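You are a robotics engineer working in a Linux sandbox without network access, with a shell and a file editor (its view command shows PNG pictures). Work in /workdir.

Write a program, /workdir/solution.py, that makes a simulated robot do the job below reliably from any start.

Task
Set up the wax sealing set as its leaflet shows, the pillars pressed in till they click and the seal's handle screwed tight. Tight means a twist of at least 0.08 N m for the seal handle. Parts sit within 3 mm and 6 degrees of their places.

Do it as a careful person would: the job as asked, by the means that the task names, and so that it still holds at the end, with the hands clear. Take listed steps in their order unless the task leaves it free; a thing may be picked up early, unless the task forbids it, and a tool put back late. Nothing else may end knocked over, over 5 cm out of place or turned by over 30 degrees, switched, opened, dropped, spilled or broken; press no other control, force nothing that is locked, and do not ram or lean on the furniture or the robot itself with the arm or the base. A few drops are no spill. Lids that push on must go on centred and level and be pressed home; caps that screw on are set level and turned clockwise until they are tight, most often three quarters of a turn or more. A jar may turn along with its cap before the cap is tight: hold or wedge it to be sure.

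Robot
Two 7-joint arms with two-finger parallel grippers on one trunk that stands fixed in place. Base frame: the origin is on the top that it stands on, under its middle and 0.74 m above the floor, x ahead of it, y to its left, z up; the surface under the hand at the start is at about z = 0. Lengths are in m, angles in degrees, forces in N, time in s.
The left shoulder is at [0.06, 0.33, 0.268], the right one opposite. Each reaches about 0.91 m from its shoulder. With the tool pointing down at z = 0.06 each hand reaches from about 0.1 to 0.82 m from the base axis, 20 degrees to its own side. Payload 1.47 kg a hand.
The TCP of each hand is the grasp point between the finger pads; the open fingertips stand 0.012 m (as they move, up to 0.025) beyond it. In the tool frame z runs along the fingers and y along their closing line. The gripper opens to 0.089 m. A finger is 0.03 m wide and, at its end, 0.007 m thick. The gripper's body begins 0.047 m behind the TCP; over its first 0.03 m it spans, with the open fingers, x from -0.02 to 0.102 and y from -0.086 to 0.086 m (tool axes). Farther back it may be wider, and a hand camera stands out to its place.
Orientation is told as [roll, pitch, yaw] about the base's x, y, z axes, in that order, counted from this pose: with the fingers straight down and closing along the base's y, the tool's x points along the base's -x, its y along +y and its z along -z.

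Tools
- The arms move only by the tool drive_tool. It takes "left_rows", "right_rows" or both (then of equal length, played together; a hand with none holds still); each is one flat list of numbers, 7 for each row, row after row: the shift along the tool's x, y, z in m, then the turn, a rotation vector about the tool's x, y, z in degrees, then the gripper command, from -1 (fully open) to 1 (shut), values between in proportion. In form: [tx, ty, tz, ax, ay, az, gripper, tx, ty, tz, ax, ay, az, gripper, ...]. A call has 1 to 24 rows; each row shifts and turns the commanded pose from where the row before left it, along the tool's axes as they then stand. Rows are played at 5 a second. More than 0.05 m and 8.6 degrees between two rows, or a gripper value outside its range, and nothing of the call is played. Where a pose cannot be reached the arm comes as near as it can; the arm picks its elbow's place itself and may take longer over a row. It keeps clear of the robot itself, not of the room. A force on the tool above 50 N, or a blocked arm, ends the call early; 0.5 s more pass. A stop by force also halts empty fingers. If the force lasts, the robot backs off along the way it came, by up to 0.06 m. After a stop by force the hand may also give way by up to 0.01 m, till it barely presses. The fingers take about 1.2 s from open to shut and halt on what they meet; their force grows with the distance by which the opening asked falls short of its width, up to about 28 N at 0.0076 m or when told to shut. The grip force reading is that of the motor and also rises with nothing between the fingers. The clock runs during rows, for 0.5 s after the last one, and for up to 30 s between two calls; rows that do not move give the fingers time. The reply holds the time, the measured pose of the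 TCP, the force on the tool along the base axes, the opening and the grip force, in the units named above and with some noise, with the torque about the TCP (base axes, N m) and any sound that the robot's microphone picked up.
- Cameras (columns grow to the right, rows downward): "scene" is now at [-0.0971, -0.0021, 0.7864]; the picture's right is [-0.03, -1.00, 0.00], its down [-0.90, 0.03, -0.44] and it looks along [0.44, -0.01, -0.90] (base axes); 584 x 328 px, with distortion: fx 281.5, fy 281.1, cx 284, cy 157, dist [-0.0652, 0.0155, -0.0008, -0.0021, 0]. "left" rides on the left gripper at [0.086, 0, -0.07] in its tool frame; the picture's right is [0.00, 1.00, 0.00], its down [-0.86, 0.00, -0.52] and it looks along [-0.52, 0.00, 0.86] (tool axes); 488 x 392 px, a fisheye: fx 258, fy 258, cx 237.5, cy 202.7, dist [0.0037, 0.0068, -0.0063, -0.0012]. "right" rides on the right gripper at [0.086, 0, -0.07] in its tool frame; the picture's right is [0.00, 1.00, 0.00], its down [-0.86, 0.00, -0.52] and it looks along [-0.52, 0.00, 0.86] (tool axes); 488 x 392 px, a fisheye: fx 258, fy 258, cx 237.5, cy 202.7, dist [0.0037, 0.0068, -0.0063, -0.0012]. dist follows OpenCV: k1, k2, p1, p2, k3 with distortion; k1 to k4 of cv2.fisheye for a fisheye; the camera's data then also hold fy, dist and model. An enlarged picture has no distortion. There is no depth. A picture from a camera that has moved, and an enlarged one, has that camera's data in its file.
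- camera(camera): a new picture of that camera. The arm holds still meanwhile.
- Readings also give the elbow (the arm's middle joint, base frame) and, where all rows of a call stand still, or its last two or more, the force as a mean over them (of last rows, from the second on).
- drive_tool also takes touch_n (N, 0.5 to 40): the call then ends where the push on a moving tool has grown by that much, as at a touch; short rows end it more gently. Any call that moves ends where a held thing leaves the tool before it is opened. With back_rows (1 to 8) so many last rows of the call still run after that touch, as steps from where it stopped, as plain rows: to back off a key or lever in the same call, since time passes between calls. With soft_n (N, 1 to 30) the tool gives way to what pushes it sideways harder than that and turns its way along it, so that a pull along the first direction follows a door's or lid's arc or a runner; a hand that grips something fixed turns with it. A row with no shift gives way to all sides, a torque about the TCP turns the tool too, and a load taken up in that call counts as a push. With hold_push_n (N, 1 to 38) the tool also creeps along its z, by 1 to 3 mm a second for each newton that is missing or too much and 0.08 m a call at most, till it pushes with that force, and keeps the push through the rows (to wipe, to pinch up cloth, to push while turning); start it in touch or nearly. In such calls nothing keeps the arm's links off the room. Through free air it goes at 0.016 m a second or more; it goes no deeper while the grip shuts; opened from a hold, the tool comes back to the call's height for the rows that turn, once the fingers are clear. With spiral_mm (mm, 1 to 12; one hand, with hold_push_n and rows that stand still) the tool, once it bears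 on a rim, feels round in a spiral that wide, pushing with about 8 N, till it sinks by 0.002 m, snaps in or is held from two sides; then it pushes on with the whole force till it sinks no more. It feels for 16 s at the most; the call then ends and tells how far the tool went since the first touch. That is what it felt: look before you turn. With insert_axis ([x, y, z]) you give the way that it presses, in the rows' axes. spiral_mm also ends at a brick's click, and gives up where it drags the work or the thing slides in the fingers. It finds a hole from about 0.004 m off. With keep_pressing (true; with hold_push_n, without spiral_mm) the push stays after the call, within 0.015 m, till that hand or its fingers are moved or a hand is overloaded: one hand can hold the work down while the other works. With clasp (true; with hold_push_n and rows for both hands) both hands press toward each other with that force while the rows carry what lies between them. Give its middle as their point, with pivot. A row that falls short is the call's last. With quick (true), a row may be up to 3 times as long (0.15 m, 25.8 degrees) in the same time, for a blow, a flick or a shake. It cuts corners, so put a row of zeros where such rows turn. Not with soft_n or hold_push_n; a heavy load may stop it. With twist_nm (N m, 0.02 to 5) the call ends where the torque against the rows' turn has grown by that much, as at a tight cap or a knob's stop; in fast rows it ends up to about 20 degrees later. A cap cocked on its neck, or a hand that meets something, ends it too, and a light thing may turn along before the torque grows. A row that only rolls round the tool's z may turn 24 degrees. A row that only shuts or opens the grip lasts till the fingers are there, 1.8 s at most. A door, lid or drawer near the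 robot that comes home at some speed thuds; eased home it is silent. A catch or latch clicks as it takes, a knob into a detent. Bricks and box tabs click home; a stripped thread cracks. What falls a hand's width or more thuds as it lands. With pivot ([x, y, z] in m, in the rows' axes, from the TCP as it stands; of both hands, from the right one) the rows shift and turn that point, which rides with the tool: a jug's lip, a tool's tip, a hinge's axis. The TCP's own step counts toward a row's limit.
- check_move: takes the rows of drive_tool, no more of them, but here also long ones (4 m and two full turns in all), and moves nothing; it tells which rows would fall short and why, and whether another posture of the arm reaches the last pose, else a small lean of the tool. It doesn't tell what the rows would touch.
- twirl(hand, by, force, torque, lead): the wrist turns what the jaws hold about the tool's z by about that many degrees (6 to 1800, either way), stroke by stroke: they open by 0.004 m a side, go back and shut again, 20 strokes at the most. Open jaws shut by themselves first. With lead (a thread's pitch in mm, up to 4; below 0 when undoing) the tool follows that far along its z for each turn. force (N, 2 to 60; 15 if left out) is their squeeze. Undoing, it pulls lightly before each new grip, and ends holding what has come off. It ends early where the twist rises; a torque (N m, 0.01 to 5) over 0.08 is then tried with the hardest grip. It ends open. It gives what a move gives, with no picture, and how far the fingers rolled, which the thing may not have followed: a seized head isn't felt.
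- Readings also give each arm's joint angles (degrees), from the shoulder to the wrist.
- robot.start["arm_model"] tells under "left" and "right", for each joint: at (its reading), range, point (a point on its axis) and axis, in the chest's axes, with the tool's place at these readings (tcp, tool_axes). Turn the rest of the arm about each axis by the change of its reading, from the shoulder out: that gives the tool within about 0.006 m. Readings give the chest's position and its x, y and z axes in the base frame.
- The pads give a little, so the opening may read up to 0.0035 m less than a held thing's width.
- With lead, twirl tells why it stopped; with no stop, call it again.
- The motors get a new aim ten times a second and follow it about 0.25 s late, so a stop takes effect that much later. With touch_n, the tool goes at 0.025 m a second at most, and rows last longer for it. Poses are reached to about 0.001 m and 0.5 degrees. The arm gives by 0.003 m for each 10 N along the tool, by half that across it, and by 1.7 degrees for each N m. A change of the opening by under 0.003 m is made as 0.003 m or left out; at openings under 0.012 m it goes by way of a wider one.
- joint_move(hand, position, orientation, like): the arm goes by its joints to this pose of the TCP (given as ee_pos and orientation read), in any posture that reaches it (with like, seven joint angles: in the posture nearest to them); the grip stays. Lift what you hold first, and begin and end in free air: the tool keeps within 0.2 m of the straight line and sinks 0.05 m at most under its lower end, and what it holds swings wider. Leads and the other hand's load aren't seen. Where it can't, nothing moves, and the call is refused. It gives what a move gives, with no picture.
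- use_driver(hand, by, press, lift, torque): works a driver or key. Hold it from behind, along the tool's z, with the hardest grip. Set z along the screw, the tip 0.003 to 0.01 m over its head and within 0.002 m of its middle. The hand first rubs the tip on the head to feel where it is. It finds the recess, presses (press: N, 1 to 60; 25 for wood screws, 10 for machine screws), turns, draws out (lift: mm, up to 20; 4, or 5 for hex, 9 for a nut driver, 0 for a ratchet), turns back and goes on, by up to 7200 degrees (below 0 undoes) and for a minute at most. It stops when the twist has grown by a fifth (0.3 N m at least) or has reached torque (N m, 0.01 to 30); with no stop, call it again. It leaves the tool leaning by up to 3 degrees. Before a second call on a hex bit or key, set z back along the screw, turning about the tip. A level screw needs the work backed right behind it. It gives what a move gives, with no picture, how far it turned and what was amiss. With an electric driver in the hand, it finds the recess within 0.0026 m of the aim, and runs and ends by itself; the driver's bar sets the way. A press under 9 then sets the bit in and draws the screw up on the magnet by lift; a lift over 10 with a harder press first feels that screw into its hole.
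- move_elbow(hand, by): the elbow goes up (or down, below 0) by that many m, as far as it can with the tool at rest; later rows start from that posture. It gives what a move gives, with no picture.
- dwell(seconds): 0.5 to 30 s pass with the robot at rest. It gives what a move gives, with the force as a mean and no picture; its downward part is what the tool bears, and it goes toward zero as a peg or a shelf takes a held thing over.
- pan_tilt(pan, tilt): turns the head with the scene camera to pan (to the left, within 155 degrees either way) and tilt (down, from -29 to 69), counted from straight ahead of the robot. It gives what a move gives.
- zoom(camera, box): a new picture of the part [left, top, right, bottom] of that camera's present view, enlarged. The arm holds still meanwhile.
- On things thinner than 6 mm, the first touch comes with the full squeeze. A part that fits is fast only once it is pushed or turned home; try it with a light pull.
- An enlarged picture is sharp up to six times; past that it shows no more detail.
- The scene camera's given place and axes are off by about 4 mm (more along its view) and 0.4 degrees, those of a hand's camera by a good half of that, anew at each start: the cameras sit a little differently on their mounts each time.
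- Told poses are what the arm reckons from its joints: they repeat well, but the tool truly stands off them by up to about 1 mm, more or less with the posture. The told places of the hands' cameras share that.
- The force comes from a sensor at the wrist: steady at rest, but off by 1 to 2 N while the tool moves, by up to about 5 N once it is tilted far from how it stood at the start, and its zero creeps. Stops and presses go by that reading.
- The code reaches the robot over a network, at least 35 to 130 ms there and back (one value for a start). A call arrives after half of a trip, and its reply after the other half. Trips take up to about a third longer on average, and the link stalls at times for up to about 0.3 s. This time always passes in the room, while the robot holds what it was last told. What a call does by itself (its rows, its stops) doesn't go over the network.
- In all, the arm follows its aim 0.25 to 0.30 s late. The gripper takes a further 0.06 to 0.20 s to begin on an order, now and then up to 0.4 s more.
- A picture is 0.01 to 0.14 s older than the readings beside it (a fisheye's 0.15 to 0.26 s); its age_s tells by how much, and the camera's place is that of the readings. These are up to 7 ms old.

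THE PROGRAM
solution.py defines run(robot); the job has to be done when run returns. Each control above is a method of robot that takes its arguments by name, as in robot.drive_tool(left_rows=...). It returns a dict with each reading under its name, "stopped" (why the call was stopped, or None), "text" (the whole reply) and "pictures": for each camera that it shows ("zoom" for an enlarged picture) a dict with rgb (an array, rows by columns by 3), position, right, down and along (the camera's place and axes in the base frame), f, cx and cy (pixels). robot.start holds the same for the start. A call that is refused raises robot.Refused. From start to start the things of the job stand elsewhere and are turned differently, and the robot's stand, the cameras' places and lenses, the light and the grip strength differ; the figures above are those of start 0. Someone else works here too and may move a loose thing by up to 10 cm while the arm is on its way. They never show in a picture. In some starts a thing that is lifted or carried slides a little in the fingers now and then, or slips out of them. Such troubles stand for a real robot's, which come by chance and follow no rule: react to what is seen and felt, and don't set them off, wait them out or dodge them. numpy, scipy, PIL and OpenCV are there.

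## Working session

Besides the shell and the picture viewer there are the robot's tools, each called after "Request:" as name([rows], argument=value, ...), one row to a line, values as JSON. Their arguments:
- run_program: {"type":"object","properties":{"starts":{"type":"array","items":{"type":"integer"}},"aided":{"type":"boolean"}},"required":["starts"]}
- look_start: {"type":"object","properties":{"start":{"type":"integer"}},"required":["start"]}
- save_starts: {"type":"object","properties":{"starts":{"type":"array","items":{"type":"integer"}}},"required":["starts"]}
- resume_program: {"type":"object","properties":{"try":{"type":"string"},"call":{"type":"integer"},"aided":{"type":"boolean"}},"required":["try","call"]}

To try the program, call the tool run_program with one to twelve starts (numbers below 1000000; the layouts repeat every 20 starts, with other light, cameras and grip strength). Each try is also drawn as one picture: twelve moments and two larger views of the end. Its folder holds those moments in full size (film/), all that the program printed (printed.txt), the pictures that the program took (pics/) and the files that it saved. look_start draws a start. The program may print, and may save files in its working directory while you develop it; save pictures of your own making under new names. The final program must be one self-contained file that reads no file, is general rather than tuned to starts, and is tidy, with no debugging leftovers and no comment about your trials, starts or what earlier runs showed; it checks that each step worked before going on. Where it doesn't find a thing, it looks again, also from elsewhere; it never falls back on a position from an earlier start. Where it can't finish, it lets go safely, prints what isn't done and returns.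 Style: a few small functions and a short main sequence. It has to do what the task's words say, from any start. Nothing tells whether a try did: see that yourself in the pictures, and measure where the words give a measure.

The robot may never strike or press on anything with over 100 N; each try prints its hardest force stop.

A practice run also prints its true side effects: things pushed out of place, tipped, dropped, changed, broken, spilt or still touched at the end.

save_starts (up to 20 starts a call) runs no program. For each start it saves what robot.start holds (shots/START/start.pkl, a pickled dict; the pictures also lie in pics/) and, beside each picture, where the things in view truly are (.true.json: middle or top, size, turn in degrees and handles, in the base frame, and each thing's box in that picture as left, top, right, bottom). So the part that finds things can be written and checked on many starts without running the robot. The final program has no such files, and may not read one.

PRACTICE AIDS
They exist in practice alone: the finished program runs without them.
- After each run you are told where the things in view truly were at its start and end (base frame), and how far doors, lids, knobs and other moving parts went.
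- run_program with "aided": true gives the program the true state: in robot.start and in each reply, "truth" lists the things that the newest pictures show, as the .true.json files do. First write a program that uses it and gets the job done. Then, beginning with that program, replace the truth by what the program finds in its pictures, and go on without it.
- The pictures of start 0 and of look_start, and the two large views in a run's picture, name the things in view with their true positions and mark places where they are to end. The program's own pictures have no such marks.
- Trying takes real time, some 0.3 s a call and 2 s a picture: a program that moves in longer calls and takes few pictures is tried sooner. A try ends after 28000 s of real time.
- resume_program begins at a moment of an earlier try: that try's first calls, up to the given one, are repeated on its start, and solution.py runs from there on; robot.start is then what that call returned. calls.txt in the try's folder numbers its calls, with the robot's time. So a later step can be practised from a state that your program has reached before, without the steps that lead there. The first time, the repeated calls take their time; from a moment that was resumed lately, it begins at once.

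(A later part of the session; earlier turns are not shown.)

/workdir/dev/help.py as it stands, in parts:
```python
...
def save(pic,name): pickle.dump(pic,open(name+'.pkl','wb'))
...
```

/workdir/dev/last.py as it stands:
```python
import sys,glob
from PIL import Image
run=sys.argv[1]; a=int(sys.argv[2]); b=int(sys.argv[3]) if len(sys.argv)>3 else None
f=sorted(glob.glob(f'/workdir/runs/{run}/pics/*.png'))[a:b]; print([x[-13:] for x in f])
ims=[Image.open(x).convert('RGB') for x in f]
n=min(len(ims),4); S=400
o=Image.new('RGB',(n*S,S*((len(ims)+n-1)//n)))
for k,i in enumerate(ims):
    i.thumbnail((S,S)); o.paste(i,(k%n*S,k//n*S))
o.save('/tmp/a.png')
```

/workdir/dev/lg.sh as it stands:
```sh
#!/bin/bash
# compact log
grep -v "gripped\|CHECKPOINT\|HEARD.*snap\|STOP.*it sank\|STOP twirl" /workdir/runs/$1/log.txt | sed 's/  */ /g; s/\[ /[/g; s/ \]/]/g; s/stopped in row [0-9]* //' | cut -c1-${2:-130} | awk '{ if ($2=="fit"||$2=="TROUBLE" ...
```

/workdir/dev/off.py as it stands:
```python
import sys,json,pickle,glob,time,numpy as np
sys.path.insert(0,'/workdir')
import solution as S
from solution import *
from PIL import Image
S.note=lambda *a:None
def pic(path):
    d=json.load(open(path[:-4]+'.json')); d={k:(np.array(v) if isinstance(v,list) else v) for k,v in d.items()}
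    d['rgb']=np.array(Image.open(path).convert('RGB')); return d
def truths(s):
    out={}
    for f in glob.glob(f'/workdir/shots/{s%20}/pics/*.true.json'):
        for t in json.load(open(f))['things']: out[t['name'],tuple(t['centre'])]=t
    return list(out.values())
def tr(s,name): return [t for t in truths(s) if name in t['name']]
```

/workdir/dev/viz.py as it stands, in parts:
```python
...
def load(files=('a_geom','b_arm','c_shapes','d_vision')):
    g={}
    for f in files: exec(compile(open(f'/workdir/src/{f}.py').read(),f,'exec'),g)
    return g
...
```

```bash
cd /workdir; echo "=== 5"; dev/lg.sh 026_start5 150 | grep -i "spoon\|handle"; echo "=== 8";  dev/lg.sh 026_start8 150 | grep -A30 "fit pillar 3" | head -14; echo "=== 13"; dev/lg.sh 026_start13 150 | grep -A30 "fit pillar 1" | head -12; grep HEARD runs/026_start13/log.txt runs/026_start8/log.txt
```

```text
=== 5
[310] fit spoon [413.7 -142.2 8.8] 4.0 0.82 | == spoon seat [-196.1 211.5 -65.5] [0. 4. -1.2] False | plan right False [-1.2 0. 25.9] [-11.8 0. 179.6] 0.037 0.018 [285. -194.6 8.5] | last look [0.1 -0.2 0.] 0.82 1.0 | hold [0.2 -0.5 0.] 0.47 slid [-0. -0.5 -0.1] [-0. 0.5 0.] 0.47 | touch [0.2 0.3 0.3] [0.1 -0.4 0.7] | level 4.2 0.83 0.59
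[335] fit spoon [285.1 -195.1 8.8] 4.2 0.83 | == spoon seat [-77.6 284.2 -65.4] [6.2 1.2 -171.9] False | plan right True [70.6 0. 33.] [0. -7.5 0.] 0.012 0.018 [253.8 97.9 74.2] | last look [0.4 0.4 0.] 0.86 1.0 | hold [-0.4 0.8 -0.] 0.87 slid [-0.1 0.7 -0.6] [0. -0.1 -0.] 0.82 | base [-0.1 -0.2 0.] 0.64 0.84 | touch [0.6 0.1 0.5] [0.1 0. 0.2] | level 0.2 0.9 0.9
[359] fit spoon [253.1 97.1 73.3] 0.0 0.9 | == spoon seat [0.4 0.7 -0.9] [-0. -0. -0.4] True | level 1.8 0.62 0.62
[401] fit handle [178.9 -74.7 15.7] 82.4 0.68 | == handle seat [-139.3 -182.6 -26.3] [-70.9 58.8 80.9] False | plan left False [-18.7 0. 56.7] [0. -45. 0.] 0.0245 0.018 [264.6 -14.7 7.9] | last look [-0.2 0.5 -1.3] 0.68 1.0 | hold [-0.5 0.4 0.] 0.29 slid [0.2 0.5 2.2] [0. -0.3 -0.] 0.69 | touch [-0.3 0.7 1.6] [0.9 -0.8 0.] | level 0.1 0.76 0.75
[426] fit handle [264.9 -15. 8.6] 0.0 0.75 | == handle seat [-63.8 -110.1 -33.5] [0. 0. 53.8] False | plan left True [0. 0. 65.] [-0. -0. -135.] 0.0245 0.018 [345.3 83.7 42.] | last look [0. -0.4 0.] 0.75 1.0 | hold [1.1 0.7 -0.] 0.26 slid [0.3 0. -1.4] [0.3 -0.3 0.] 0.26 | base [0.1 0.1 -0.] 0.88 0.98 | touch [0.2 -0.3 5.9] [-0.1 0.1 0.7] | spiral [-1. 2.4 -1.1] None | twirl None 900.0 6 [0.3462 0.0849 0.1046] [0.1 -0.2 -0.4] | twirl the twist at the wrist rose to the torque asked for 515.0 5 [0.3451 0.0848 0.103] [0.1 -0.2 0.] | twirl the twist at the wrist rose to the torque asked for 2.0 2 [0.3456 0.0852 0.103] [0. -0.1 -0.1] | level 0.1 0.73 0.73
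[452] fit handle [345.4 84.4 39.2] 0.0 0.73 | == handle seat [-0.1 0.6 -2.8] [0. 0. 60.4] True | level 0.3 0.47 0.47
[460] fit spoon [253.6 97.2 73.5] 0.0 0.47 | == spoon seat [0.8 1.2 -0.7] [-0. -0. -5.] True
=== 8
[165] fit pillar 3 [404.2 246.3 14.4] 0.0 0.76 | == pillar 3 seat [-268.3 98.6 -7.7] [0. -0. -127.9] False | plan left True [0. 0. 59.] [0. 0. 45.] 0.012 0.018 [305. -21.7 22.] | last look [-0.1 0.3 -0.] 0.77 1.0 | STOP drive_tool (left hand): the held thing left the tool; the commanded pose is now the measured one
[174] TROUBLE putting in the pillar 3 the left hand was stopped: (left hand): the held thing left the tool; the commanded pose is now the measured one
[180] fit pillar 3 [410.7 203.6 -4.9] 60.0 0.0
[190] fit pillar 3 [314.9 392.1 7.9] 91.8 0.7 | == pillar 3 seat [-413.8 8.8 -14.3] [46.2 83.1 -45.2] False | plan left False [-22.1 0. 43.4] [-0. -97.5 -0.] 0.012 0.018 [313.7 -211.6 13.9] | last look [0. 0.2 -0.3] 0.7 1.0 | hold [0. -0.1 1.8] 0.72 slid [-2.1 -0.1 0.] [0. 1.4 -0.] 0.72 | touch [-2.6 0.6 -0.3] [-0.4 1.1 0.1]
[217] fit pillar 3 [313.7 -148.1 13.9] 89.4 0.68 | == pillar 3 seat [126.4 9.1 -8.] [0.4 89.4 -0.] False | plan right True [-23.7 0. 51.4] [0. -45. 0.] 0.012 0.018 [305. -21.7 22.] | last look [0. 0.2 0.8] 0.57 1.0 | hold [1. -0.3 -0.] 0.59 slid [1.6 -0.4 -0.8] [0. -2.9 -0.] 0.61 | base [-0.5 1.9 -0.] 0.78 1.0 | touch [-0.7 -0.5 5.8] [-1.1 -0.4 -1.] | spiral [1.4 -0.3 2.5] None
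[248] fit pillar 3 [260.5 -36.7 -1.8] 34.4 0.39 | == pillar 3 seat [15.6 -46.3 -23.8] [-30.9 24.6 100.4] False | plan left True [-13.1 0. 63.3] [-23.5 0. 178.5] 0.012 0.018 [306.8 -21.2 22.] | last look [-0.6 0.1 -0.4] 0.57 1.0 | hold [0.9 0. 0.] 0.37 slid [1.5 0. -5.] [0. -2.8 -0.] 0.49 | base [0.9 -1.1 0.] 0.83 1.0 | touch [-0.3 0.7 -1.1] [-0.5 1.6 2.5]
[277] fit pillar 3 [350.5 -21.4 34.4] 90.2 0.59 | == pillar 3 seat [-0.8 44.8 12.5] [66.7 71.3 -66.9] False | plan right False [-24.8 0. 42.9] [-0. -120. -0.] 0.012 0.01 [313.7 -211.6 13.9] | last look [0. -0.3 -2.1] 0.64 1.0
[288] TROUBLE putting in the pillar 3 the fingers missed the pillar 3
[297] fit pillar 3 [289.3 -25.8 30.6] 87.9 0.57 | == pillar 3 seat [3.8 -16.5 8.6] [-71.2 65.3 73.4] False
[307] fit pillar 3 [289.4 -24.4 33.] 89.1 0.55 | == pillar 3 seat [2.5 -16.4 11.] [-70.9 67.2 72.3] False
[317] fit pillar 3 [289.2 -25.4 31.9] 91.0 0.55 | == pillar 3 seat [3.4 -16.5 9.9] [-72.6 68.1 70.9] False
[325] fit pillar 3 [289.3 -24.2 32.6] 88.9 0.55 | == pillar 3 seat [2.3 -16.5 10.6] [-70.6 67.2 72.5] False
=== 13
[90] fit pillar 1 [304.9 211.5 14.4] 0.0 0.79 | == pillar 1 seat [55.3 -133.2 -7.9] [-0. -0. -5.5] False | plan left True [0. -0. 59.] [0. 0. -45.] 0.012 0.018 [344.2 72.7 22.4] | last look [0.1 -0. -0.] 0.9 1.0 | STOP drive_tool (left hand): the held thing left the tool; the commanded pose is now the measured one
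[98] TROUBLE putting in the pillar 1 the left hand was stopped: (left hand): the held thing left the tool; the commanded pose is now the measured one
[107] fit pillar 1 [337.3 195.4 25.1] 85.7 0.22
[123] fit pillar 1 [254.8 210. 9.8] 62.1 0.65 | == pillar 1 seat [104.9 -125.8 -12.5] [89.3 6.3 -148.5] False | plan left True [-21. 0. 57.3] [-46.6 0. 173.9] 0.012 0.018 [344.2 72.7 22.4] | last look [-0.6 0.3 -1.2] 0.77 1.0 | hold [0.8 0.9 0.] 0.77 slid [-0.1 0.5 -9.1] [-0. 0.1 0.] 0.58 | base [-0.7 -0.7 -0.] 0.44 0.5 | touch [0.5 0.2 -2.3] [-1. 1.1 2.6] | level 0.3 0.75 0.74
[153] fit pillar 1 [344.5 73.3 20.5] 0.0 0.74 | == pillar 1 seat [0.5 0. -1.9] [0. -0. -128.7] True | pressed 16 [-3.1 2.5 42.4] [1.2 -0.9 0.1] False
[174] TROUBLE putting in the pillar 1 pillar 1 did not click | level 0.2 0.68 0.68
[185] fit pillar 1 [344.1 73. 20.5] 0.0 0.68 | == pillar 1 seat [0.8 0.4 -1.9] [0. -0. -145.6] True | pressed 16 [-3.8 2.1 43.8] [-1. 1.6 0.1] False
[207] TROUBLE putting in the pillar 1 pillar 1 did not click | level 0.4 0.7 0.69
[220] fit pillar 1 [344.1 72.9 20.5] 0.0 0.69 | == pillar 1 seat [0.8 0.5 -1.9] [-0. 0. 144.7] True | pressed 16 [-3.8 3.8 43.3] [-0.1 0.4 0.2] False
[241] TROUBLE putting in the pillar 1 pillar 1 did not click | level 0.4 0.73 0.72
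[251] fit pillar 1 [344.6 73. 20.6] 0.0 0.72 | == pillar 1 seat [0.3 0.4 -1.8] [-0. -0. 123.4] True | pressed 16 [-3.4 2.5 43.3] [0.9 -0.2 0.3] False
[273] TROUBLE putting in the pillar 1 pillar 1 did not click | level 0.5 0.7 0.68
runs/026_start8/log.txt:[110] HEARD ['heard: snap'] drive_tool
runs/026_start8/log.txt:[159] HEARD ['heard: snap'] drive_tool
```

View /workdir/runs/026_start5/film.png

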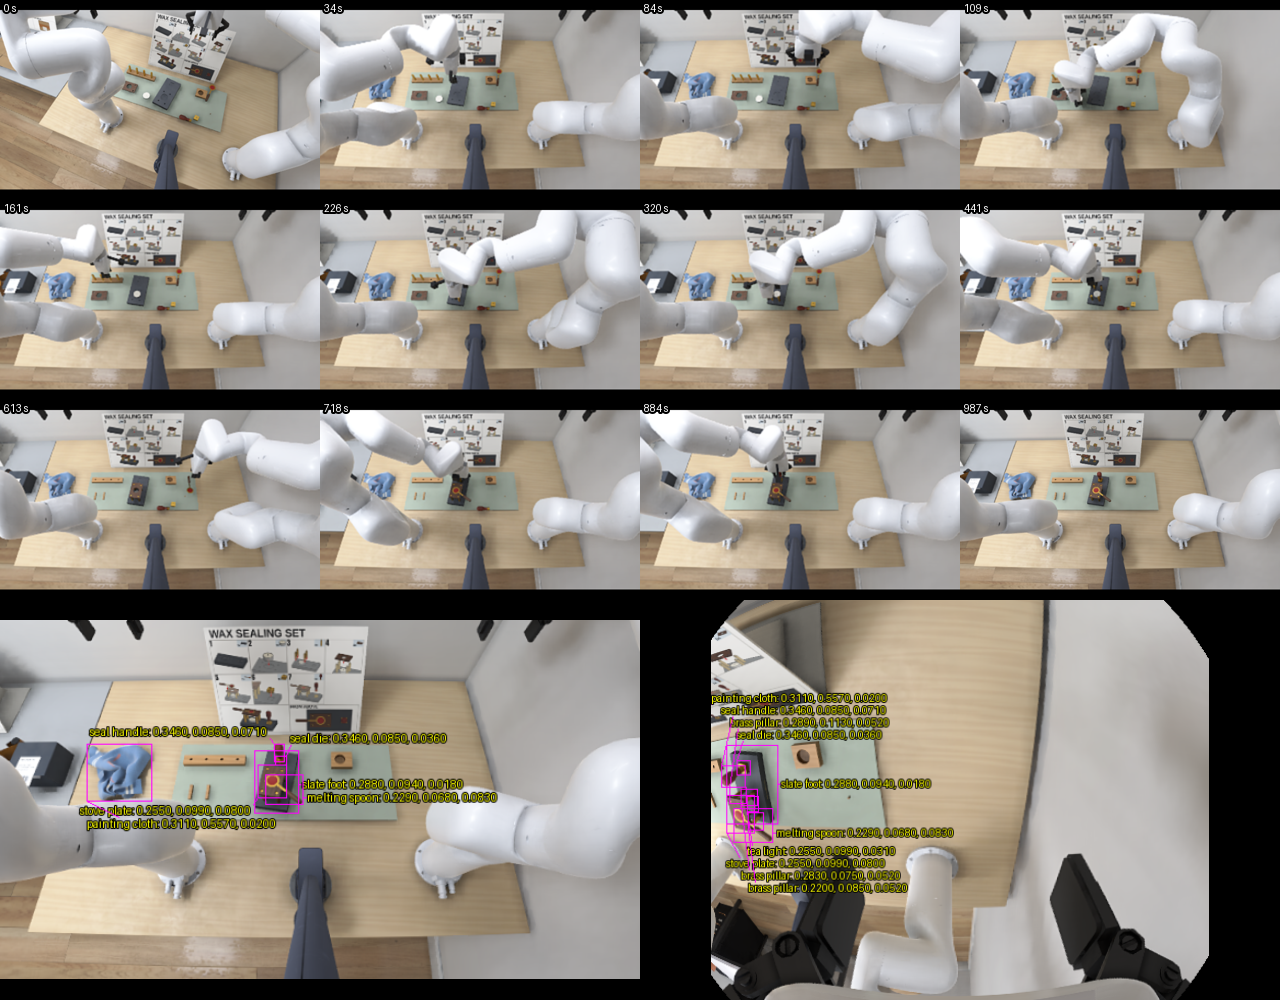

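```bash
cd /workdir; sed -n '352,378p' runs/026_start5/calls.txt | cut -c1-200; grep -n "^\[3[4-7]" runs/026_start5/log.txt | cut -c1-200; ls runs/026_start5/pics | grep png | awk -F_ '$1>345 && $1<400' | tr '\n' ' '; ls runs/026_start5
```

```text
352 643.9 s drive_tool
353 645.2 s drive_tool
354 647.0 s drive_tool
355 648.8 s drive_tool
356 650.6 s drive_tool
357 650.7 s zoom
358 654.4 s drive_tool
359 654.5 s zoom
360 661.3 s drive_tool
361 662.9 s joint_move
362 666.2 s drive_tool
363 667.5 s drive_tool
364 668.7 s drive_tool
365 672.2 s drive_tool
366 674.0 s joint_move
367 675.8 s drive_tool
368 676.0 s zoom
369 679.0 s drive_tool
370 680.4 s joint_move
371 681.9 s drive_tool
372 682.0 s zoom
373 686.1 s drive_tool
374 687.8 s drive_tool
375 687.9 s zoom
376 689.3 s drive_tool
377 693.2 s drive_tool
378 694.6 s drive_tool
111:[342]   gripped 624.7 z [0.3581, -0.1949, 0.0359] w 0.0128 F [-0.1, -0.2, 0.3] M [0.03, -0.02, 0.01] 
112:[348] hold [-0.4  0.8 -0. ] 0.87 slid [-0.1  0.7 -0.6] [ 0.  -0.1 -0. ] 0.82
113:[349] base [-0.1 -0.2  0. ] 0.64 0.84
114:[352] touch [0.6 0.1 0.5] [0.1 0.  0.2]
115:[359] level 0.2 0.9 0.9
116:[359] fit spoon [253.1  97.1  73.3] 0.0 0.9
117:[359] == spoon seat [ 0.4  0.7 -0.9] [-0.  -0.  -0.4] True
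118:[359] CHECKPOINT die 654.4 cpu 77
119:[372] level 1.8 0.62 0.62
120:[372] fit die [203.1 -96.6   7.8] 0.0 0.62
121:[372] == die seat [-110.  -200.1  -16.2] [ 0.   0.  90.7] False
122:[372] plan left True [-0.1  0.  31.7] [0.  7.5 0. ] 0.024 0.018 [344.4  82.7  24. ]
123:[375] last look [ 0.3 -0.5 -0. ] 0.74 1.0
124:[378]   gripped 694.6 z [0.2036, -0.0961, 0.0392] w 0.024 F [0.3, -0.4, 0.1] M [0.04, 0.05, -0.01] 
347_zoom.png 349_zoom.png 353_zoom.png 356_zoom.png 367_zoom.png 375_zoom.png 379_zoom.png 383_zoom.png 393_zoom.png 394_zoom.png calls.txt
ck_121.pkl
ck_172.pkl
ck_222.pkl
ck_270.pkl
ck_304.pkl
ck_359.pkl
ck_39.pkl
ck_395.pkl
ck_70.pkl
film
film.png
log.txt
pics
printed.txt
solution.py
```

```bash
cd /workdir; ls runs/026_start5/pics/*.png | wc -l;  python3 - <<'E'
import glob,json
fs=sorted(glob.glob('/workdir/runs/026_start5/pics/*.json'))
for i,f in enumerate(fs[-24:]):
    d=json.load(open(f)); print(i-24,f[-14:],[round(x,3) for x in d['position']],d.get('time_s'))
E
python3 dev/last.py 026_start5 -22 -10; ls runs/026_start5/film
```

```text
92
-24 /393_zoom.json [0.277, 0.094, 0.191] None
-23 /394_zoom.json [0.277, 0.094, 0.191] None
-22 /403_zoom.json [0.3, 0.103, 0.292] None
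-21 /405_zoom.json [0.215, 0.189, 0.291] None
-20 /414_zoom.json [0.29, -0.098, 0.206] None
-19 /419_zoom.json [0.205, -0.183, 0.205] None
-18 /422_zoom.json [0.193, -0.167, 0.162] None
-17 /430_zoom.json [0.419, 0.07, 0.155] None
-16 /431_zoom.json [0.419, 0.07, 0.155] None
-15 /441_zoom.json [0.431, 0.084, 0.221] None
-14 /443_zoom.json [0.347, -0.001, 0.221] None
-13 /446_zoom.json [0.182, -0.13, 0.211] None
-12 /449_zoom.json [0.096, -0.044, 0.211] None
-11 /455_zoom.json [0.178, -0.022, 0.183] None
-10 /465_zoom.json [0.393, -0.014, 0.07] None
-9 /473_zoom.json [0.351, -0.015, 0.237] None
-8 /475_zoom.json [0.264, 0.07, 0.236] None
-7 /478_zoom.json [0.266, 0.07, 0.185] None
-6 /487_zoom.json [0.43, 0.091, 0.197] None
-5 /488_zoom.json [0.43, 0.091, 0.197] None
-4 /502_zoom.json [0.271, 0.042, 0.265] None
-3 /504_zoom.json [0.388, 0.01, 0.266] None
-2 /510_zoom.json [0.301, 0.104, 0.291] None
-1 /512_zoom.json [0.215, 0.189, 0.29] None
['/403_zoom.png', '/405_zoom.png', '/414_zoom.png', '/419_zoom.png', '/422_zoom.png', '/430_zoom.png', '/431_zoom.png', '/441_zoom.png', '/443_zoom.png', '/446_zoom.png', '/449_zoom.png', '/455_zoom.png']
00_0s.png
01_34s.png
02_84s.png
03_109s.png
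04_161s.png
05_226s.png
06_320s.png
07_441s.png
08_613s.png
09_718s.png
10_884s.png
11_987s.png
```

View /tmp/a.png

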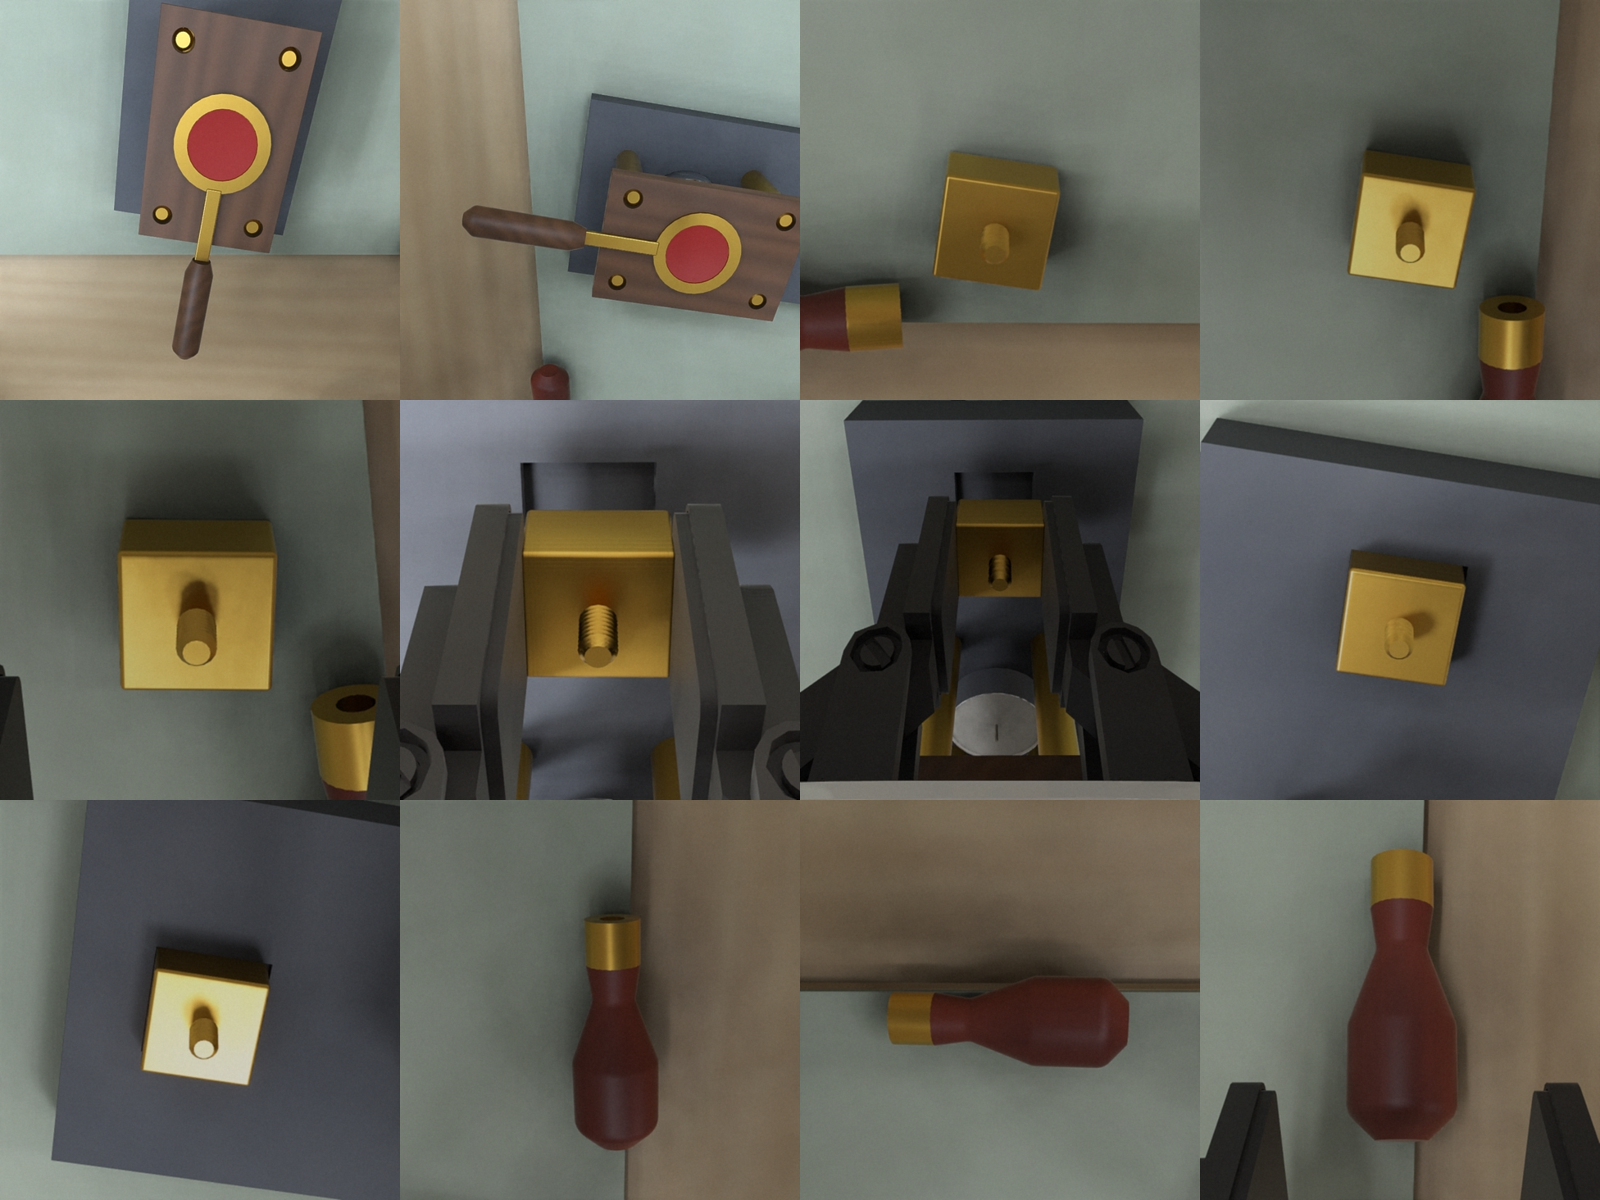

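```bash
cd /workdir; ls runs/026_start13/pics/*.png | awk -F/ '{print NR-1, $NF}' | sed -n '18,45p' | tr '\n' ' '; python3 dev/last.py 026_start13 26 42; for s in 14 17; do echo == $s; grep bearings runs/026_start$s/log.txt; dev/lg.sh 026_start$s 150 | tail -4; done; echo; dev/lg.sh 026_start11 150 | grep -A40 "fit stove" | head -40
```

```text
17 049_zoom.png 18 050_zoom.png 19 058_zoom.png 20 060_zoom.png 21 064_zoom.png 22 074_zoom.png 23 075_zoom.png 24 089_zoom.png 25 091_zoom.png 26 094_zoom.png 27 103_zoom.png 28 109_zoom.png 29 111_zoom.png 30 115_zoom.png 31 129_zoom.png 32 131_zoom.png 33 135_zoom.png 34 136_zoom.png 35 137_zoom.png 36 138_zoom.png 37 144_zoom.png 38 149_zoom.png 39 157_zoom.png 40 168_zoom.png 41 169_zoom.png 42 180_zoom.png 43 182_zoom.png 44 215_zoom.png ['/094_zoom.png', '/103_zoom.png', '/109_zoom.png', '/111_zoom.png', '/115_zoom.png', '/129_zoom.png', '/131_zoom.png', '/135_zoom.png', '/136_zoom.png', '/137_zoom.png', '/138_zoom.png', '/144_zoom.png', '/149_zoom.png', '/157_zoom.png', '/168_zoom.png', '/169_zoom.png']
== 14
[39] bearings {'table': (0, 0, 0, 0), 'trunk': (0, 0, 0, 0), 'board': (295, -123, 0, -90), 'holders': (295, -123, 0, -90), 'leaflet': (444, -171, 0, -92), 'slate foot': (272, -122, 8, -90), 'stove plate': (254, 111, 17, -92), 'tea light': (255, 16, 12, 163), 'spoon': (373, -193, -3, 75), 'handle': (364, -357, 14, -109), 'die': (188, -161, 11, -163), 'pillar 1': (358, 57, 7, 64), 'pillar 2': (354, 145, 14, -173), 'pillar 3': (353, 12, 18, 55), 'pillar 4': (358, 101, 9, -179)}
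[353] fit stove plate [252.3 109.7 13.] 0.0 0.73 | == stove plate seat [-199.6 -22. -63.2] [-0. -0. -0.2] False | level 0.8 0.74 0.71
[363] fit stove plate [252.2 109.6 12.4] 0.0 0.71 | == stove plate seat [-199.4 -22.1 -63.8] [-0. 0. 179.7] False | level 0.6 0.69 0.67
[373] fit stove plate [252.5 109.8 12.3] 0.0 0.67 | == stove plate seat [-199.7 -21.7 -63.9] [-0. 0. 179.8] False | level 0.6 0.81 0.79
[384] fit stove plate [252.1 109.6 13.1] 0.0 0.79 | == stove plate seat [-199.5 -22.2 -63.1] [-0. 0. 179.9] False
== 17
[45] bearings {'table': (0, 0, 0, 0), 'trunk': (0, 0, 0, 0), 'board': (344, -75, 0, -90), 'holders': (344, -75, 0, -90), 'leaflet': (502, 48, 0, -92), 'slate foot': (324, -73, 8, -90), 'stove plate': (304, 159, 17, 90), 'tea light': (240, -140, 12, -119), 'spoon': (446, 3, 1, -98), 'handle': (312, -165, 21, -156), 'die': (317, -378, 8, -99), 'pillar 1': (407, 60, 12, 1), 'pillar 2': (406, 151, 15, -41), 'pillar 3': (405, 194, 16, -51), 'pillar 4': (407, 107, 12, -20)}
[361] fit die [312. -371. 21.4] 177.9 0.65 | == die seat [240.4 -11.4 -2.6] [56.4 169.1 -2.] False
[368] fit die [312.1 -371.5 21.6] 179.2 0.67 | == die seat [240.8 -11.3 -2.5] [-170. 57.3 1.] False
[377] fit die [311.8 -371.5 20.9] 177.8 0.66 | == die seat [240.8 -11.6 -3.2] [170.3 -58.1 -3.4] False
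[384] fit die [312.1 -371.4 21.5] 179.1 0.68 | == die seat [240.8 -11.3 -2.5] [170.2 -57.7 -1.4] False

[274] fit stove plate [212.5 143.1 17.2] 0.0 0.76 | == stove plate seat [226.5 -184.3 -59.1] [-0. 0. 126.1] False | plan right True [-0. 0. 22.7] [0. 0. 0.] 0.056 0.018 [282.3 -140.4 76.4] | last look [-0.6 -0.1 -0.] 0.85 1.0 | HEARD ['heard: thud'] drive_tool | STOP drive_tool (right hand): the held thing left the tool; the commanded pose is now the measured one
[284] TROUBLE putting in the stove plate the right hand was stopped: (right hand): the held thing left the tool; the commanded pose is now the measure | level 0.2 0.86 0.86
[295] fit stove plate [236. 50. 8.6] 0.0 0.86 | == stove plate seat [151.7 -124.1 -67.7] [-0. -0. -95.] False | plan right True [0. -0. 22.7] [0. 0. 180.] 0.056 0.018 [282.3 -140.4 76.4] | last look [0.3 0.2 -0.] 0.89 1.0 | hold [-1.7 -0.1 -0.] 0.4 slid [0.1 -0.3 2.] [0. -0.9 0.] 0.46 | base [-0.1 -0.2 0.] 0.82 0.91 | touch [-0.6 -0.5 9.3] [-0.2 -0.8 0.5] | spiral [2.2 0.8 1.9] (right hand): it sank and bears again, or is held fro | level 1.2 0.58 0.54
[325] fit stove plate [282.6 -140.8 74.4] 0.0 0.54 | == stove plate seat [-0.3 0.1 -2.] [-0. -0. 0.] True | level 0.2 0.9 0.9
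[333] fit spoon [307.4 -252.3 13.4] 0.0 0.9 | == spoon seat [87.7 -73.7 -60.8] [0. 0. -53.7] False | plan right True [72. 0. 28.] [0. 0. 0.] 0.012 0.018 [282.4 -140.5 74.2] | last look [-0.2 0.5 -0.] 0.84 1.0 | hold [0.1 0.1 -0.] 0.19 slid [-0.4 0.2 3.3] [-0. 2.4 -0.] 0.26
[351] TROUBLE putting in the spoon the spoon has shifted in the fingers | level 0.8 0.75 0.74
[364] fit spoon [308.9 -252.3 14.2] 0.0 0.74 | == spoon seat [88.9 -72.8 -60.] [0. 0. -54.2] False | plan right True [72.6 2.6 27.8] [-10. 7.5 -0.7] 0.012 0.018 [282.4 -140.5 74.2] | last look [-0.5 0.2 -0.] 0.8 1.0 | hold [0.2 0.1 0.] 0.17 slid [-0.2 0.2 -5.] [0. 1.5 0.] 0.39 | base [0.5 -0.2 -0.] 0.53 1.0 | touch [-0.5 -0. -0.] [-0.3 -0.3 0.1] | level 0.1 0.9 0.9
[390] fit spoon [282.7 -140. 73.5] 0.0 0.9 | == spoon seat [0.4 0.4 -0.8] [0. 0. -0.4] True | level 4.3 0.68 0.67
[394] fit die [194.8 -389.1 9.1] 0.0 0.67 | == die seat [-173.2 251.1 -14.9] [-0. -0. -121.4] False | plan left False [-0.1 0. 30.2] [23.5 -0. 178.5] 0.024 0.018 [236.8 29.3 8.] | last look [0.7 -0. -0.] 0.69 1.0
[408] TROUBLE putting in the die the left hand fell short of [0.195 -0.389 0.139] | level 4.1 0.7 0.68
[425] fit die [194.3 -388.2 8.7] 0.0 0.68 | == die seat [-172.3 250.7 -15.3] [-0. -0. -121.8] False | plan left False [-0.1 0. 30.2] [23.5 -0. 178.5] 0.024 0.018 [236.8 29.3 8.] | last look [0.2 -0.5 -0.] 0.74 1.0
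[439] TROUBLE putting in the die the left hand fell short of [0.194 -0.389 0.138] | level 3.9 0.7 0.68
[455] fit die [195.9 -388.3 8.6] 0.0 0.68 | == die seat [-173.6 249.8 -15.4] [-0. -0. -122.4] False | plan left False [-0.1 0. 30.2] [23.5 -0. 178.5] 0.024 0.018 [236.8 29.3 8.] | last look [-0.5 -0.5 -0.] 0.72 1.0
[468] TROUBLE putting in the die the left hand fell short of [0.195 -0.389 0.139] | level 3.9 0.71 0.69
[482] fit die [195.4 -388.2 8.7] 0.0 0.69 | == die seat [-173.2 250. -15.4] [-0. -0. -123.4] False | plan left False [-0.1 0. 30.2] [23.5 -0. 178.5] 0.024 0.018 [236.8 29.3 8.] | last look [-0.4 -0.7 -0.] 0.72 1.0
[495] TROUBLE putting in the die the left hand fell short of [0.195 -0.389 0.138] | level 3.8 0.69 0.68
[509] fit die [195.7 -388.6 8.9] 0.0 0.68 | == die seat [-173.6 250.2 -15.1] [-0. -0. -123.7] False | plan left False [-0.1 0. 30.2] [23.5 -0. 178.5] 0.024 0.018 [236.8 29.3 8.]
[512] TROUBLE putting in the die no free way for the left hand to [0.205 -0.385 0.078] | level 1.6 0.71 0.69
[518] fit die [195.4 -388.3 8.7] 0.0 0.69 | == die seat [-173.2 250. -15.4] [-0. -0. -123.7] False | plan left False [-0.1 0. 30.2] [0. 15. 0.] 0.024 0.018 [236.8 29.3 8.] | last look [-0.8 -0.5 -0.] 0.67 1.0
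[531] TROUBLE putting in the die the left hand fell short of [0.194 -0.39 0.289] | level 3.9 0.69 0.68
[545] fit die [195.9 -388.4 8.8] 0.0 0.68 | == die seat [-173.7 249.8 -15.3] [0. -0. -123.8] False | plan left False [0.2 0. 31.1] [0. 22.5 0.] 0.024 0.018 [236.8 29.3 8.] | last look [-0.8 -0.5 -0.] 0.71 1.0
[561] TROUBLE putting in the die the left hand fell short of [0.195 -0.39 0.14] | level 3.5 0.72 0.71
[578] fit die [195.1 -388.1 8.2] 0.0 0.71 | == die seat [-172.9 250.1 -15.9] [-0. -0. -34.1] False | plan left False [-0. -0.2 31.1] [17.7 17.7 -88.7] 0.024 0.018 [236.8 29.3 8.] | last look [-0.7 0.6 -0.] 0.74 1.0
[590] TROUBLE putting in the die the left hand fell short of [0.195 -0.39 0.274] | level 4.0 0.67 0.66
[603] fit die [196.3 -388.3 9.4] 0.0 0.66 | == die seat [-173.9 249.6 -14.7] [-0. -0. -34.3] False | plan right False [-0. -0.2 31.1] [17.7 -17.7 88.7] 0.024 0.018 [236.8 29.3 8.] | last look [-0.5 -0.8 -0.] 0.69 1.0 | hold [-0.1 -0.2 -0.] 0.8 slid [-0.1 -0. -0.2] [-0.3 0. 0.] 0.81 | touch [0.3 0.5 2.] [-0.3 -0.7 0.3]
```

View /tmp/a.png

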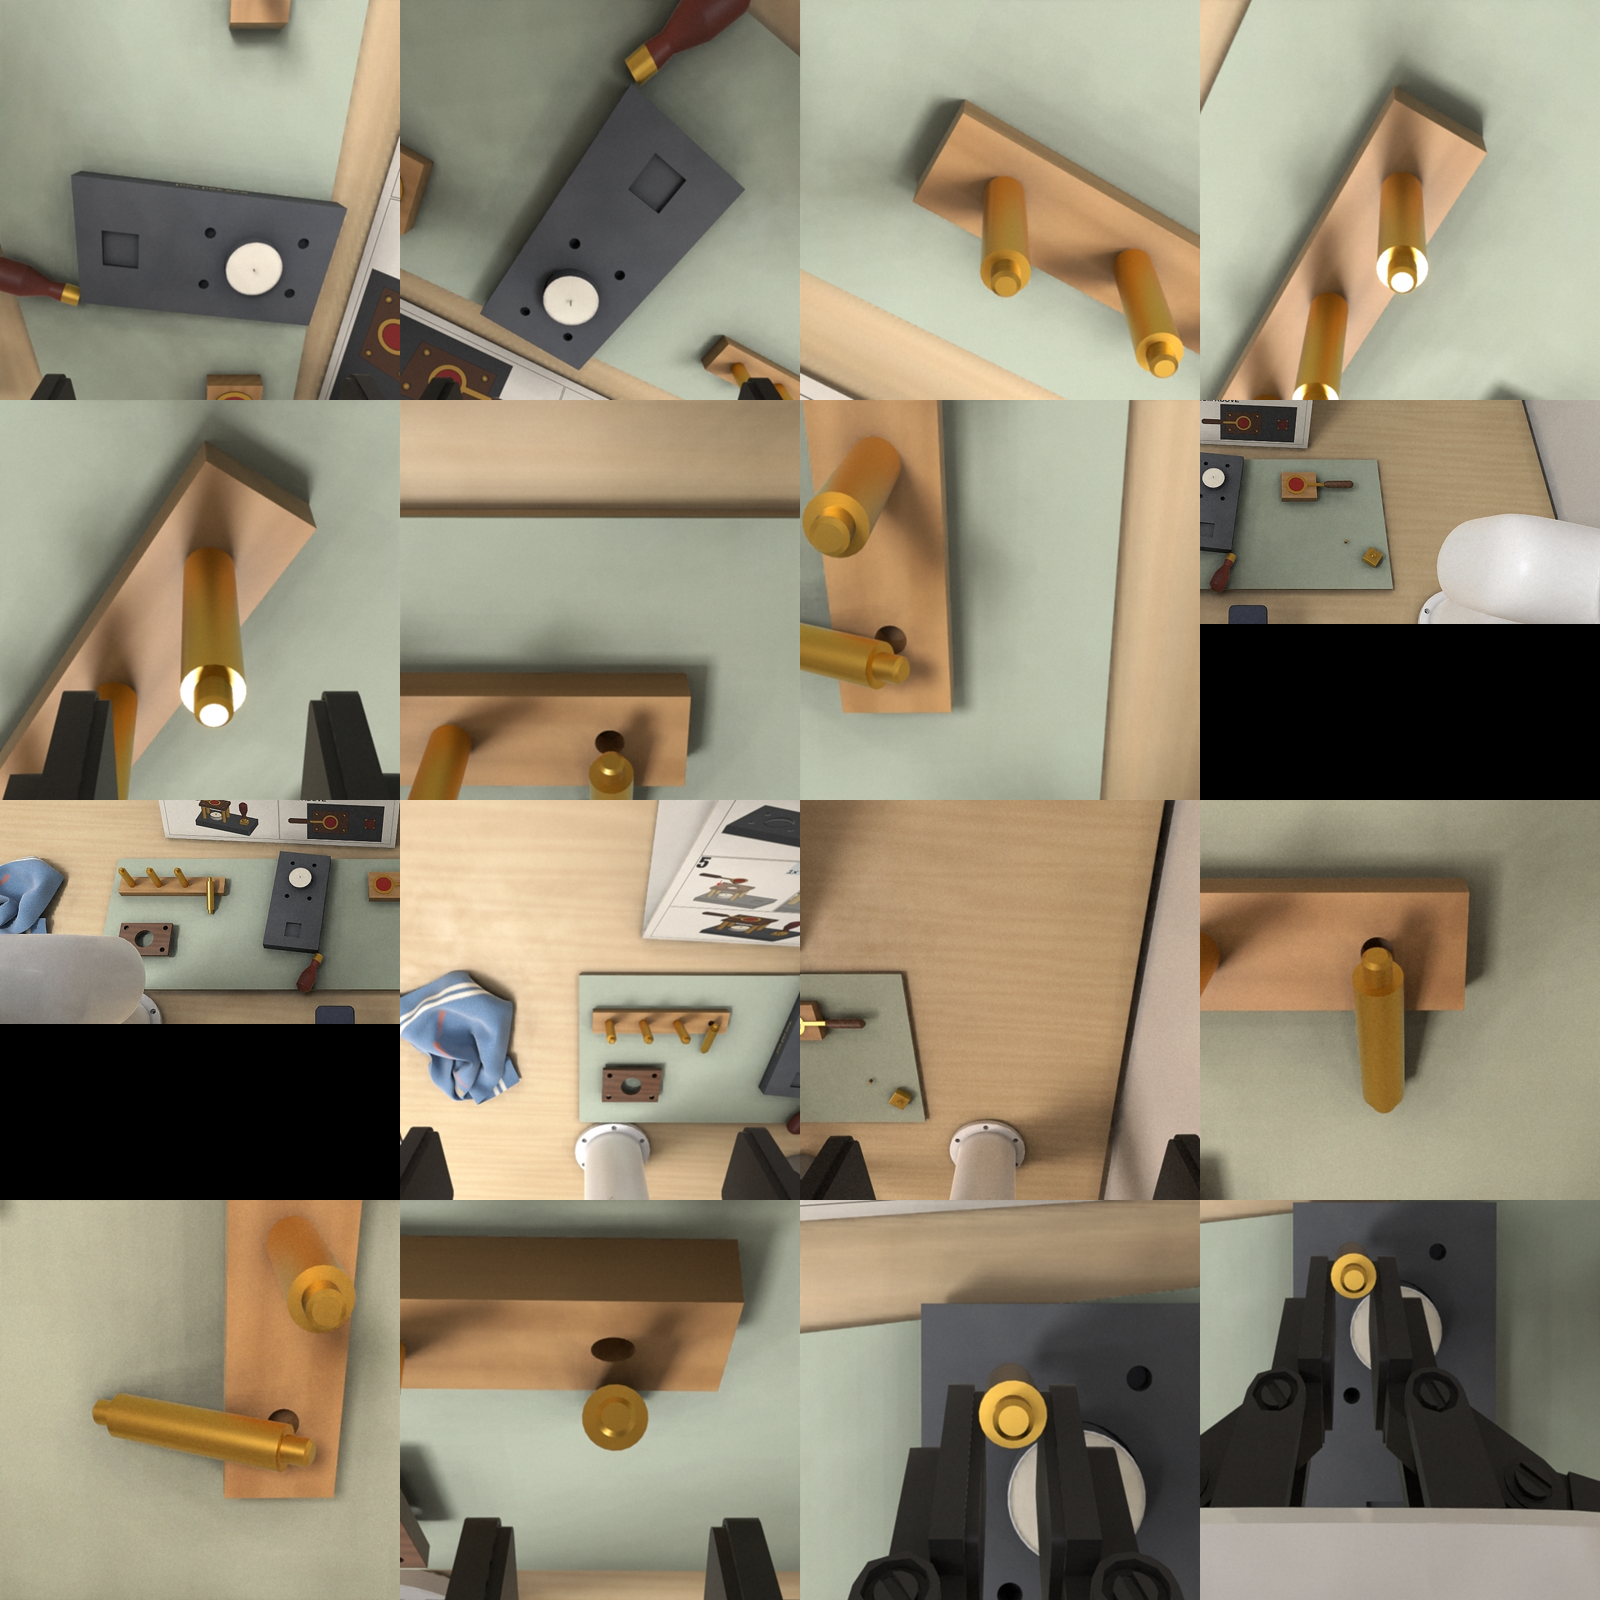

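```bash
cd /workdir; ls runs/026_start8/pics/*.png | awk -F/ '{print NR-1, $NF}' | sed -n '36,70p' | tr '\n' ' '; python3 - <<'E'
from PIL import Image
import glob
fs=sorted(glob.glob('/workdir/runs/026_start8/pics/*.png'))
ims=[Image.open(f).convert('RGB') for f in fs[40:64]]
o=Image.new('RGB',(6*260,4*260))
for k,i in enumerate(ims):
    i.thumbnail((260,260)); o.paste(i,(k%6*260,k//6*260))
o.save('/tmp/a.png')
E
```

```text
35 145_zoom.png 36 155_zoom.png 37 156_zoom.png 38 168_zoom.png 39 170_zoom.png 40 193_zoom.png 41 196_zoom.png 42 199_zoom.png 43 210_zoom.png 44 212_zoom.png 45 215_zoom.png 46 216_zoom.png 47 217_zoom.png 48 218_zoom.png 49 221_zoom.png 50 223_zoom.png 51 227_zoom.png 52 238_zoom.png 53 248_zoom.png 54 252_zoom.png 55 261_zoom.png 56 271_zoom.png 57 272_zoom.png 58 284_zoom.png 59 286_zoom.png 60 296_zoom.png 61 305_zoom.png 62 306_zoom.png 63 315_zoom.png 64 317_zoom.png 65 325_zoom.png 66 336_zoom.png 67 338_zoom.png 68 347_zoom.png 69 349_zoom.png 
```

View /tmp/a.png

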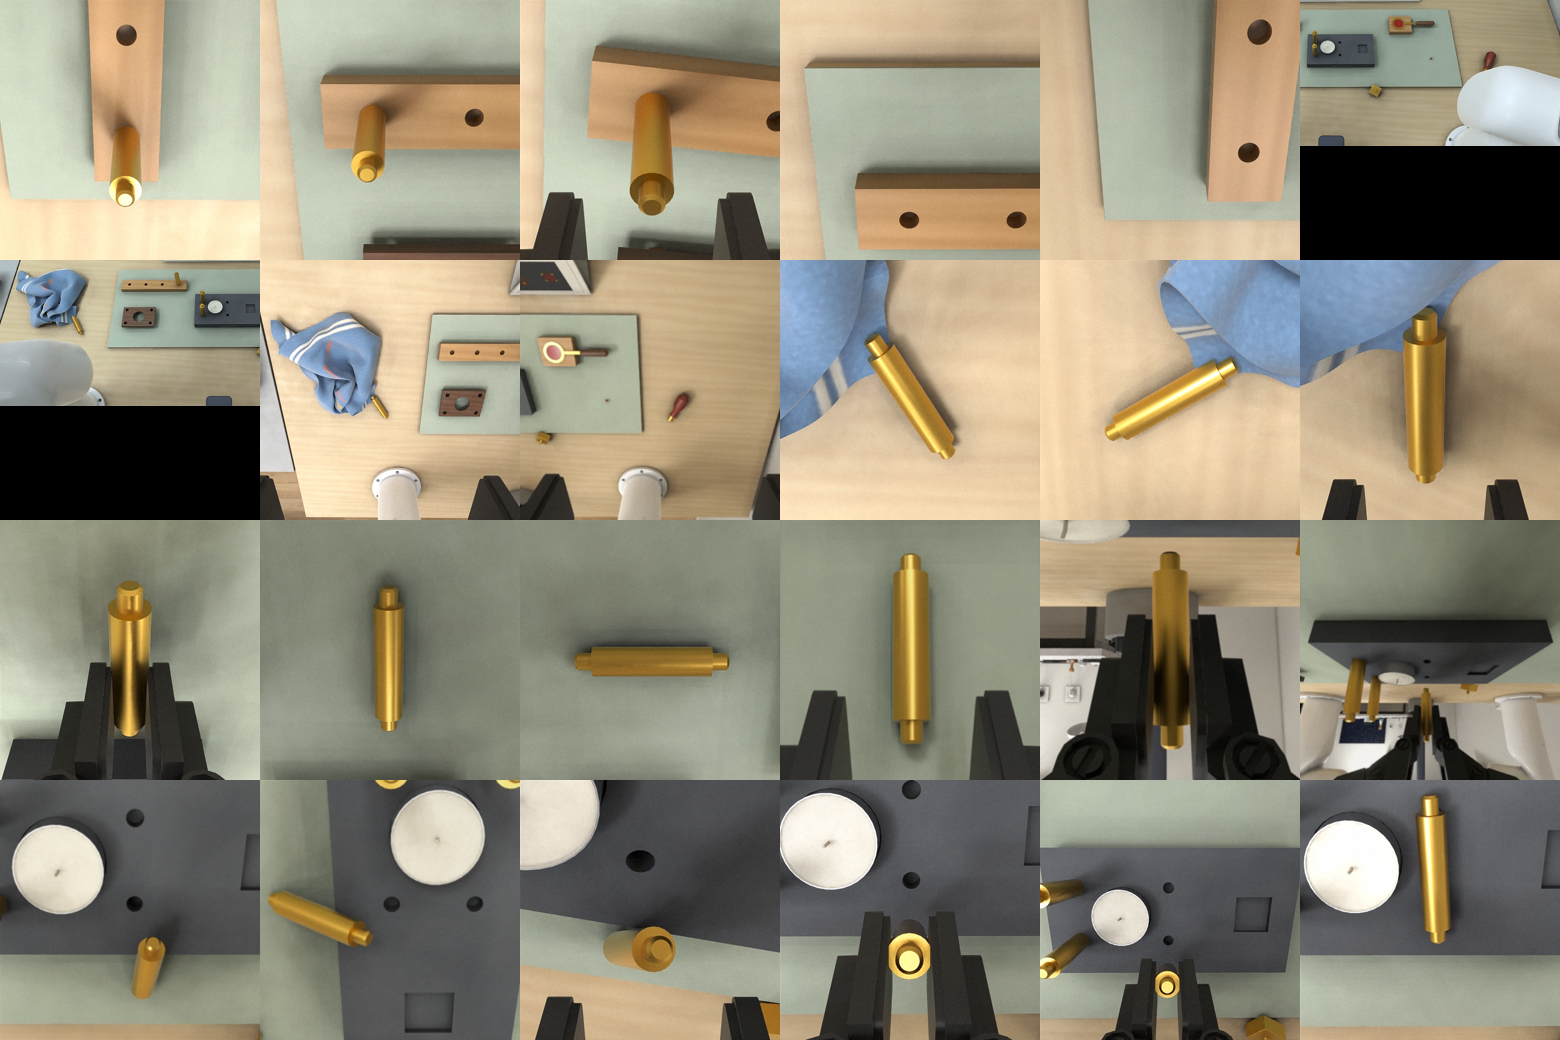

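```bash
cd /workdir; cat > dev/t13.py <<'E'
import sys; sys.path.insert(0,'/workdir/dev')
from off import *
D=pickle.load(open(sorted(glob.glob('runs/026_start8/ck_*.pkl'))[0],'rb'))
ims=[]
for n in (248,252,261):
    p=pic(f'runs/026_start8/pics/{n}_zoom.png'); print(p['rgb'].shape,p['position'],p['f'])
    i=Image.fromarray(p['rgb']); ims.append(i.resize((i.width*2,i.height*2),Image.LANCZOS))
o=Image.new('RGB',(sum(i.width for i in ims)//2+400,ims[0].height))
o.paste(ims[0].crop((250,0,550,800)),(0,0)); o.paste(ims[1],(300,0)); o.paste(ims[2].crop((250,0,550,800)),(1100,0)); o.save('/tmp/a.png')
E
python3 dev/t13.py; cat shots/8/pics/*scene*.true.json | python3 -c "
import json,sys
for t in json.load(sys.stdin)['things']:
    if 'pillar' in t['name'] or 'die' in t['name']: print(t)
" | head -3
```

```text
(488, 488, 3) [ 0.313  -0.2674  0.2088] 949.3
(488, 488, 3) [ 0.228  -0.1809  0.2089] 950.2
(488, 488, 3) [ 0.3135 -0.2159  0.1759] 966.2
{'name': 'seal die', 'centre': [0.211, -0.11, 0.016], 'size': [0.024, 0.024, 0.023], 'yaw': -119.0, 'tilt': 26, 'foot_top_z': [0.0, 0.032], 'box': [308, 179, 318, 189]}
{'name': 'brass pillar', 'centre': [0.404, 0.246, 0.046], 'size': [0.012, 0.012, 0.062], 'yaw': -90.0, 'tilt': 0, 'foot_top_z': [0.015, 0.077], 'box': [198, 128, 206, 139]}
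{'name': 'brass pillar', 'centre': [0.404, 0.201, 0.046], 'size': [0.012, 0.012, 0.062], 'yaw': -90.0, 'tilt': 0, 'foot_top_z': [0.015, 0.077], 'box': [212, 127, 218, 138]}
```

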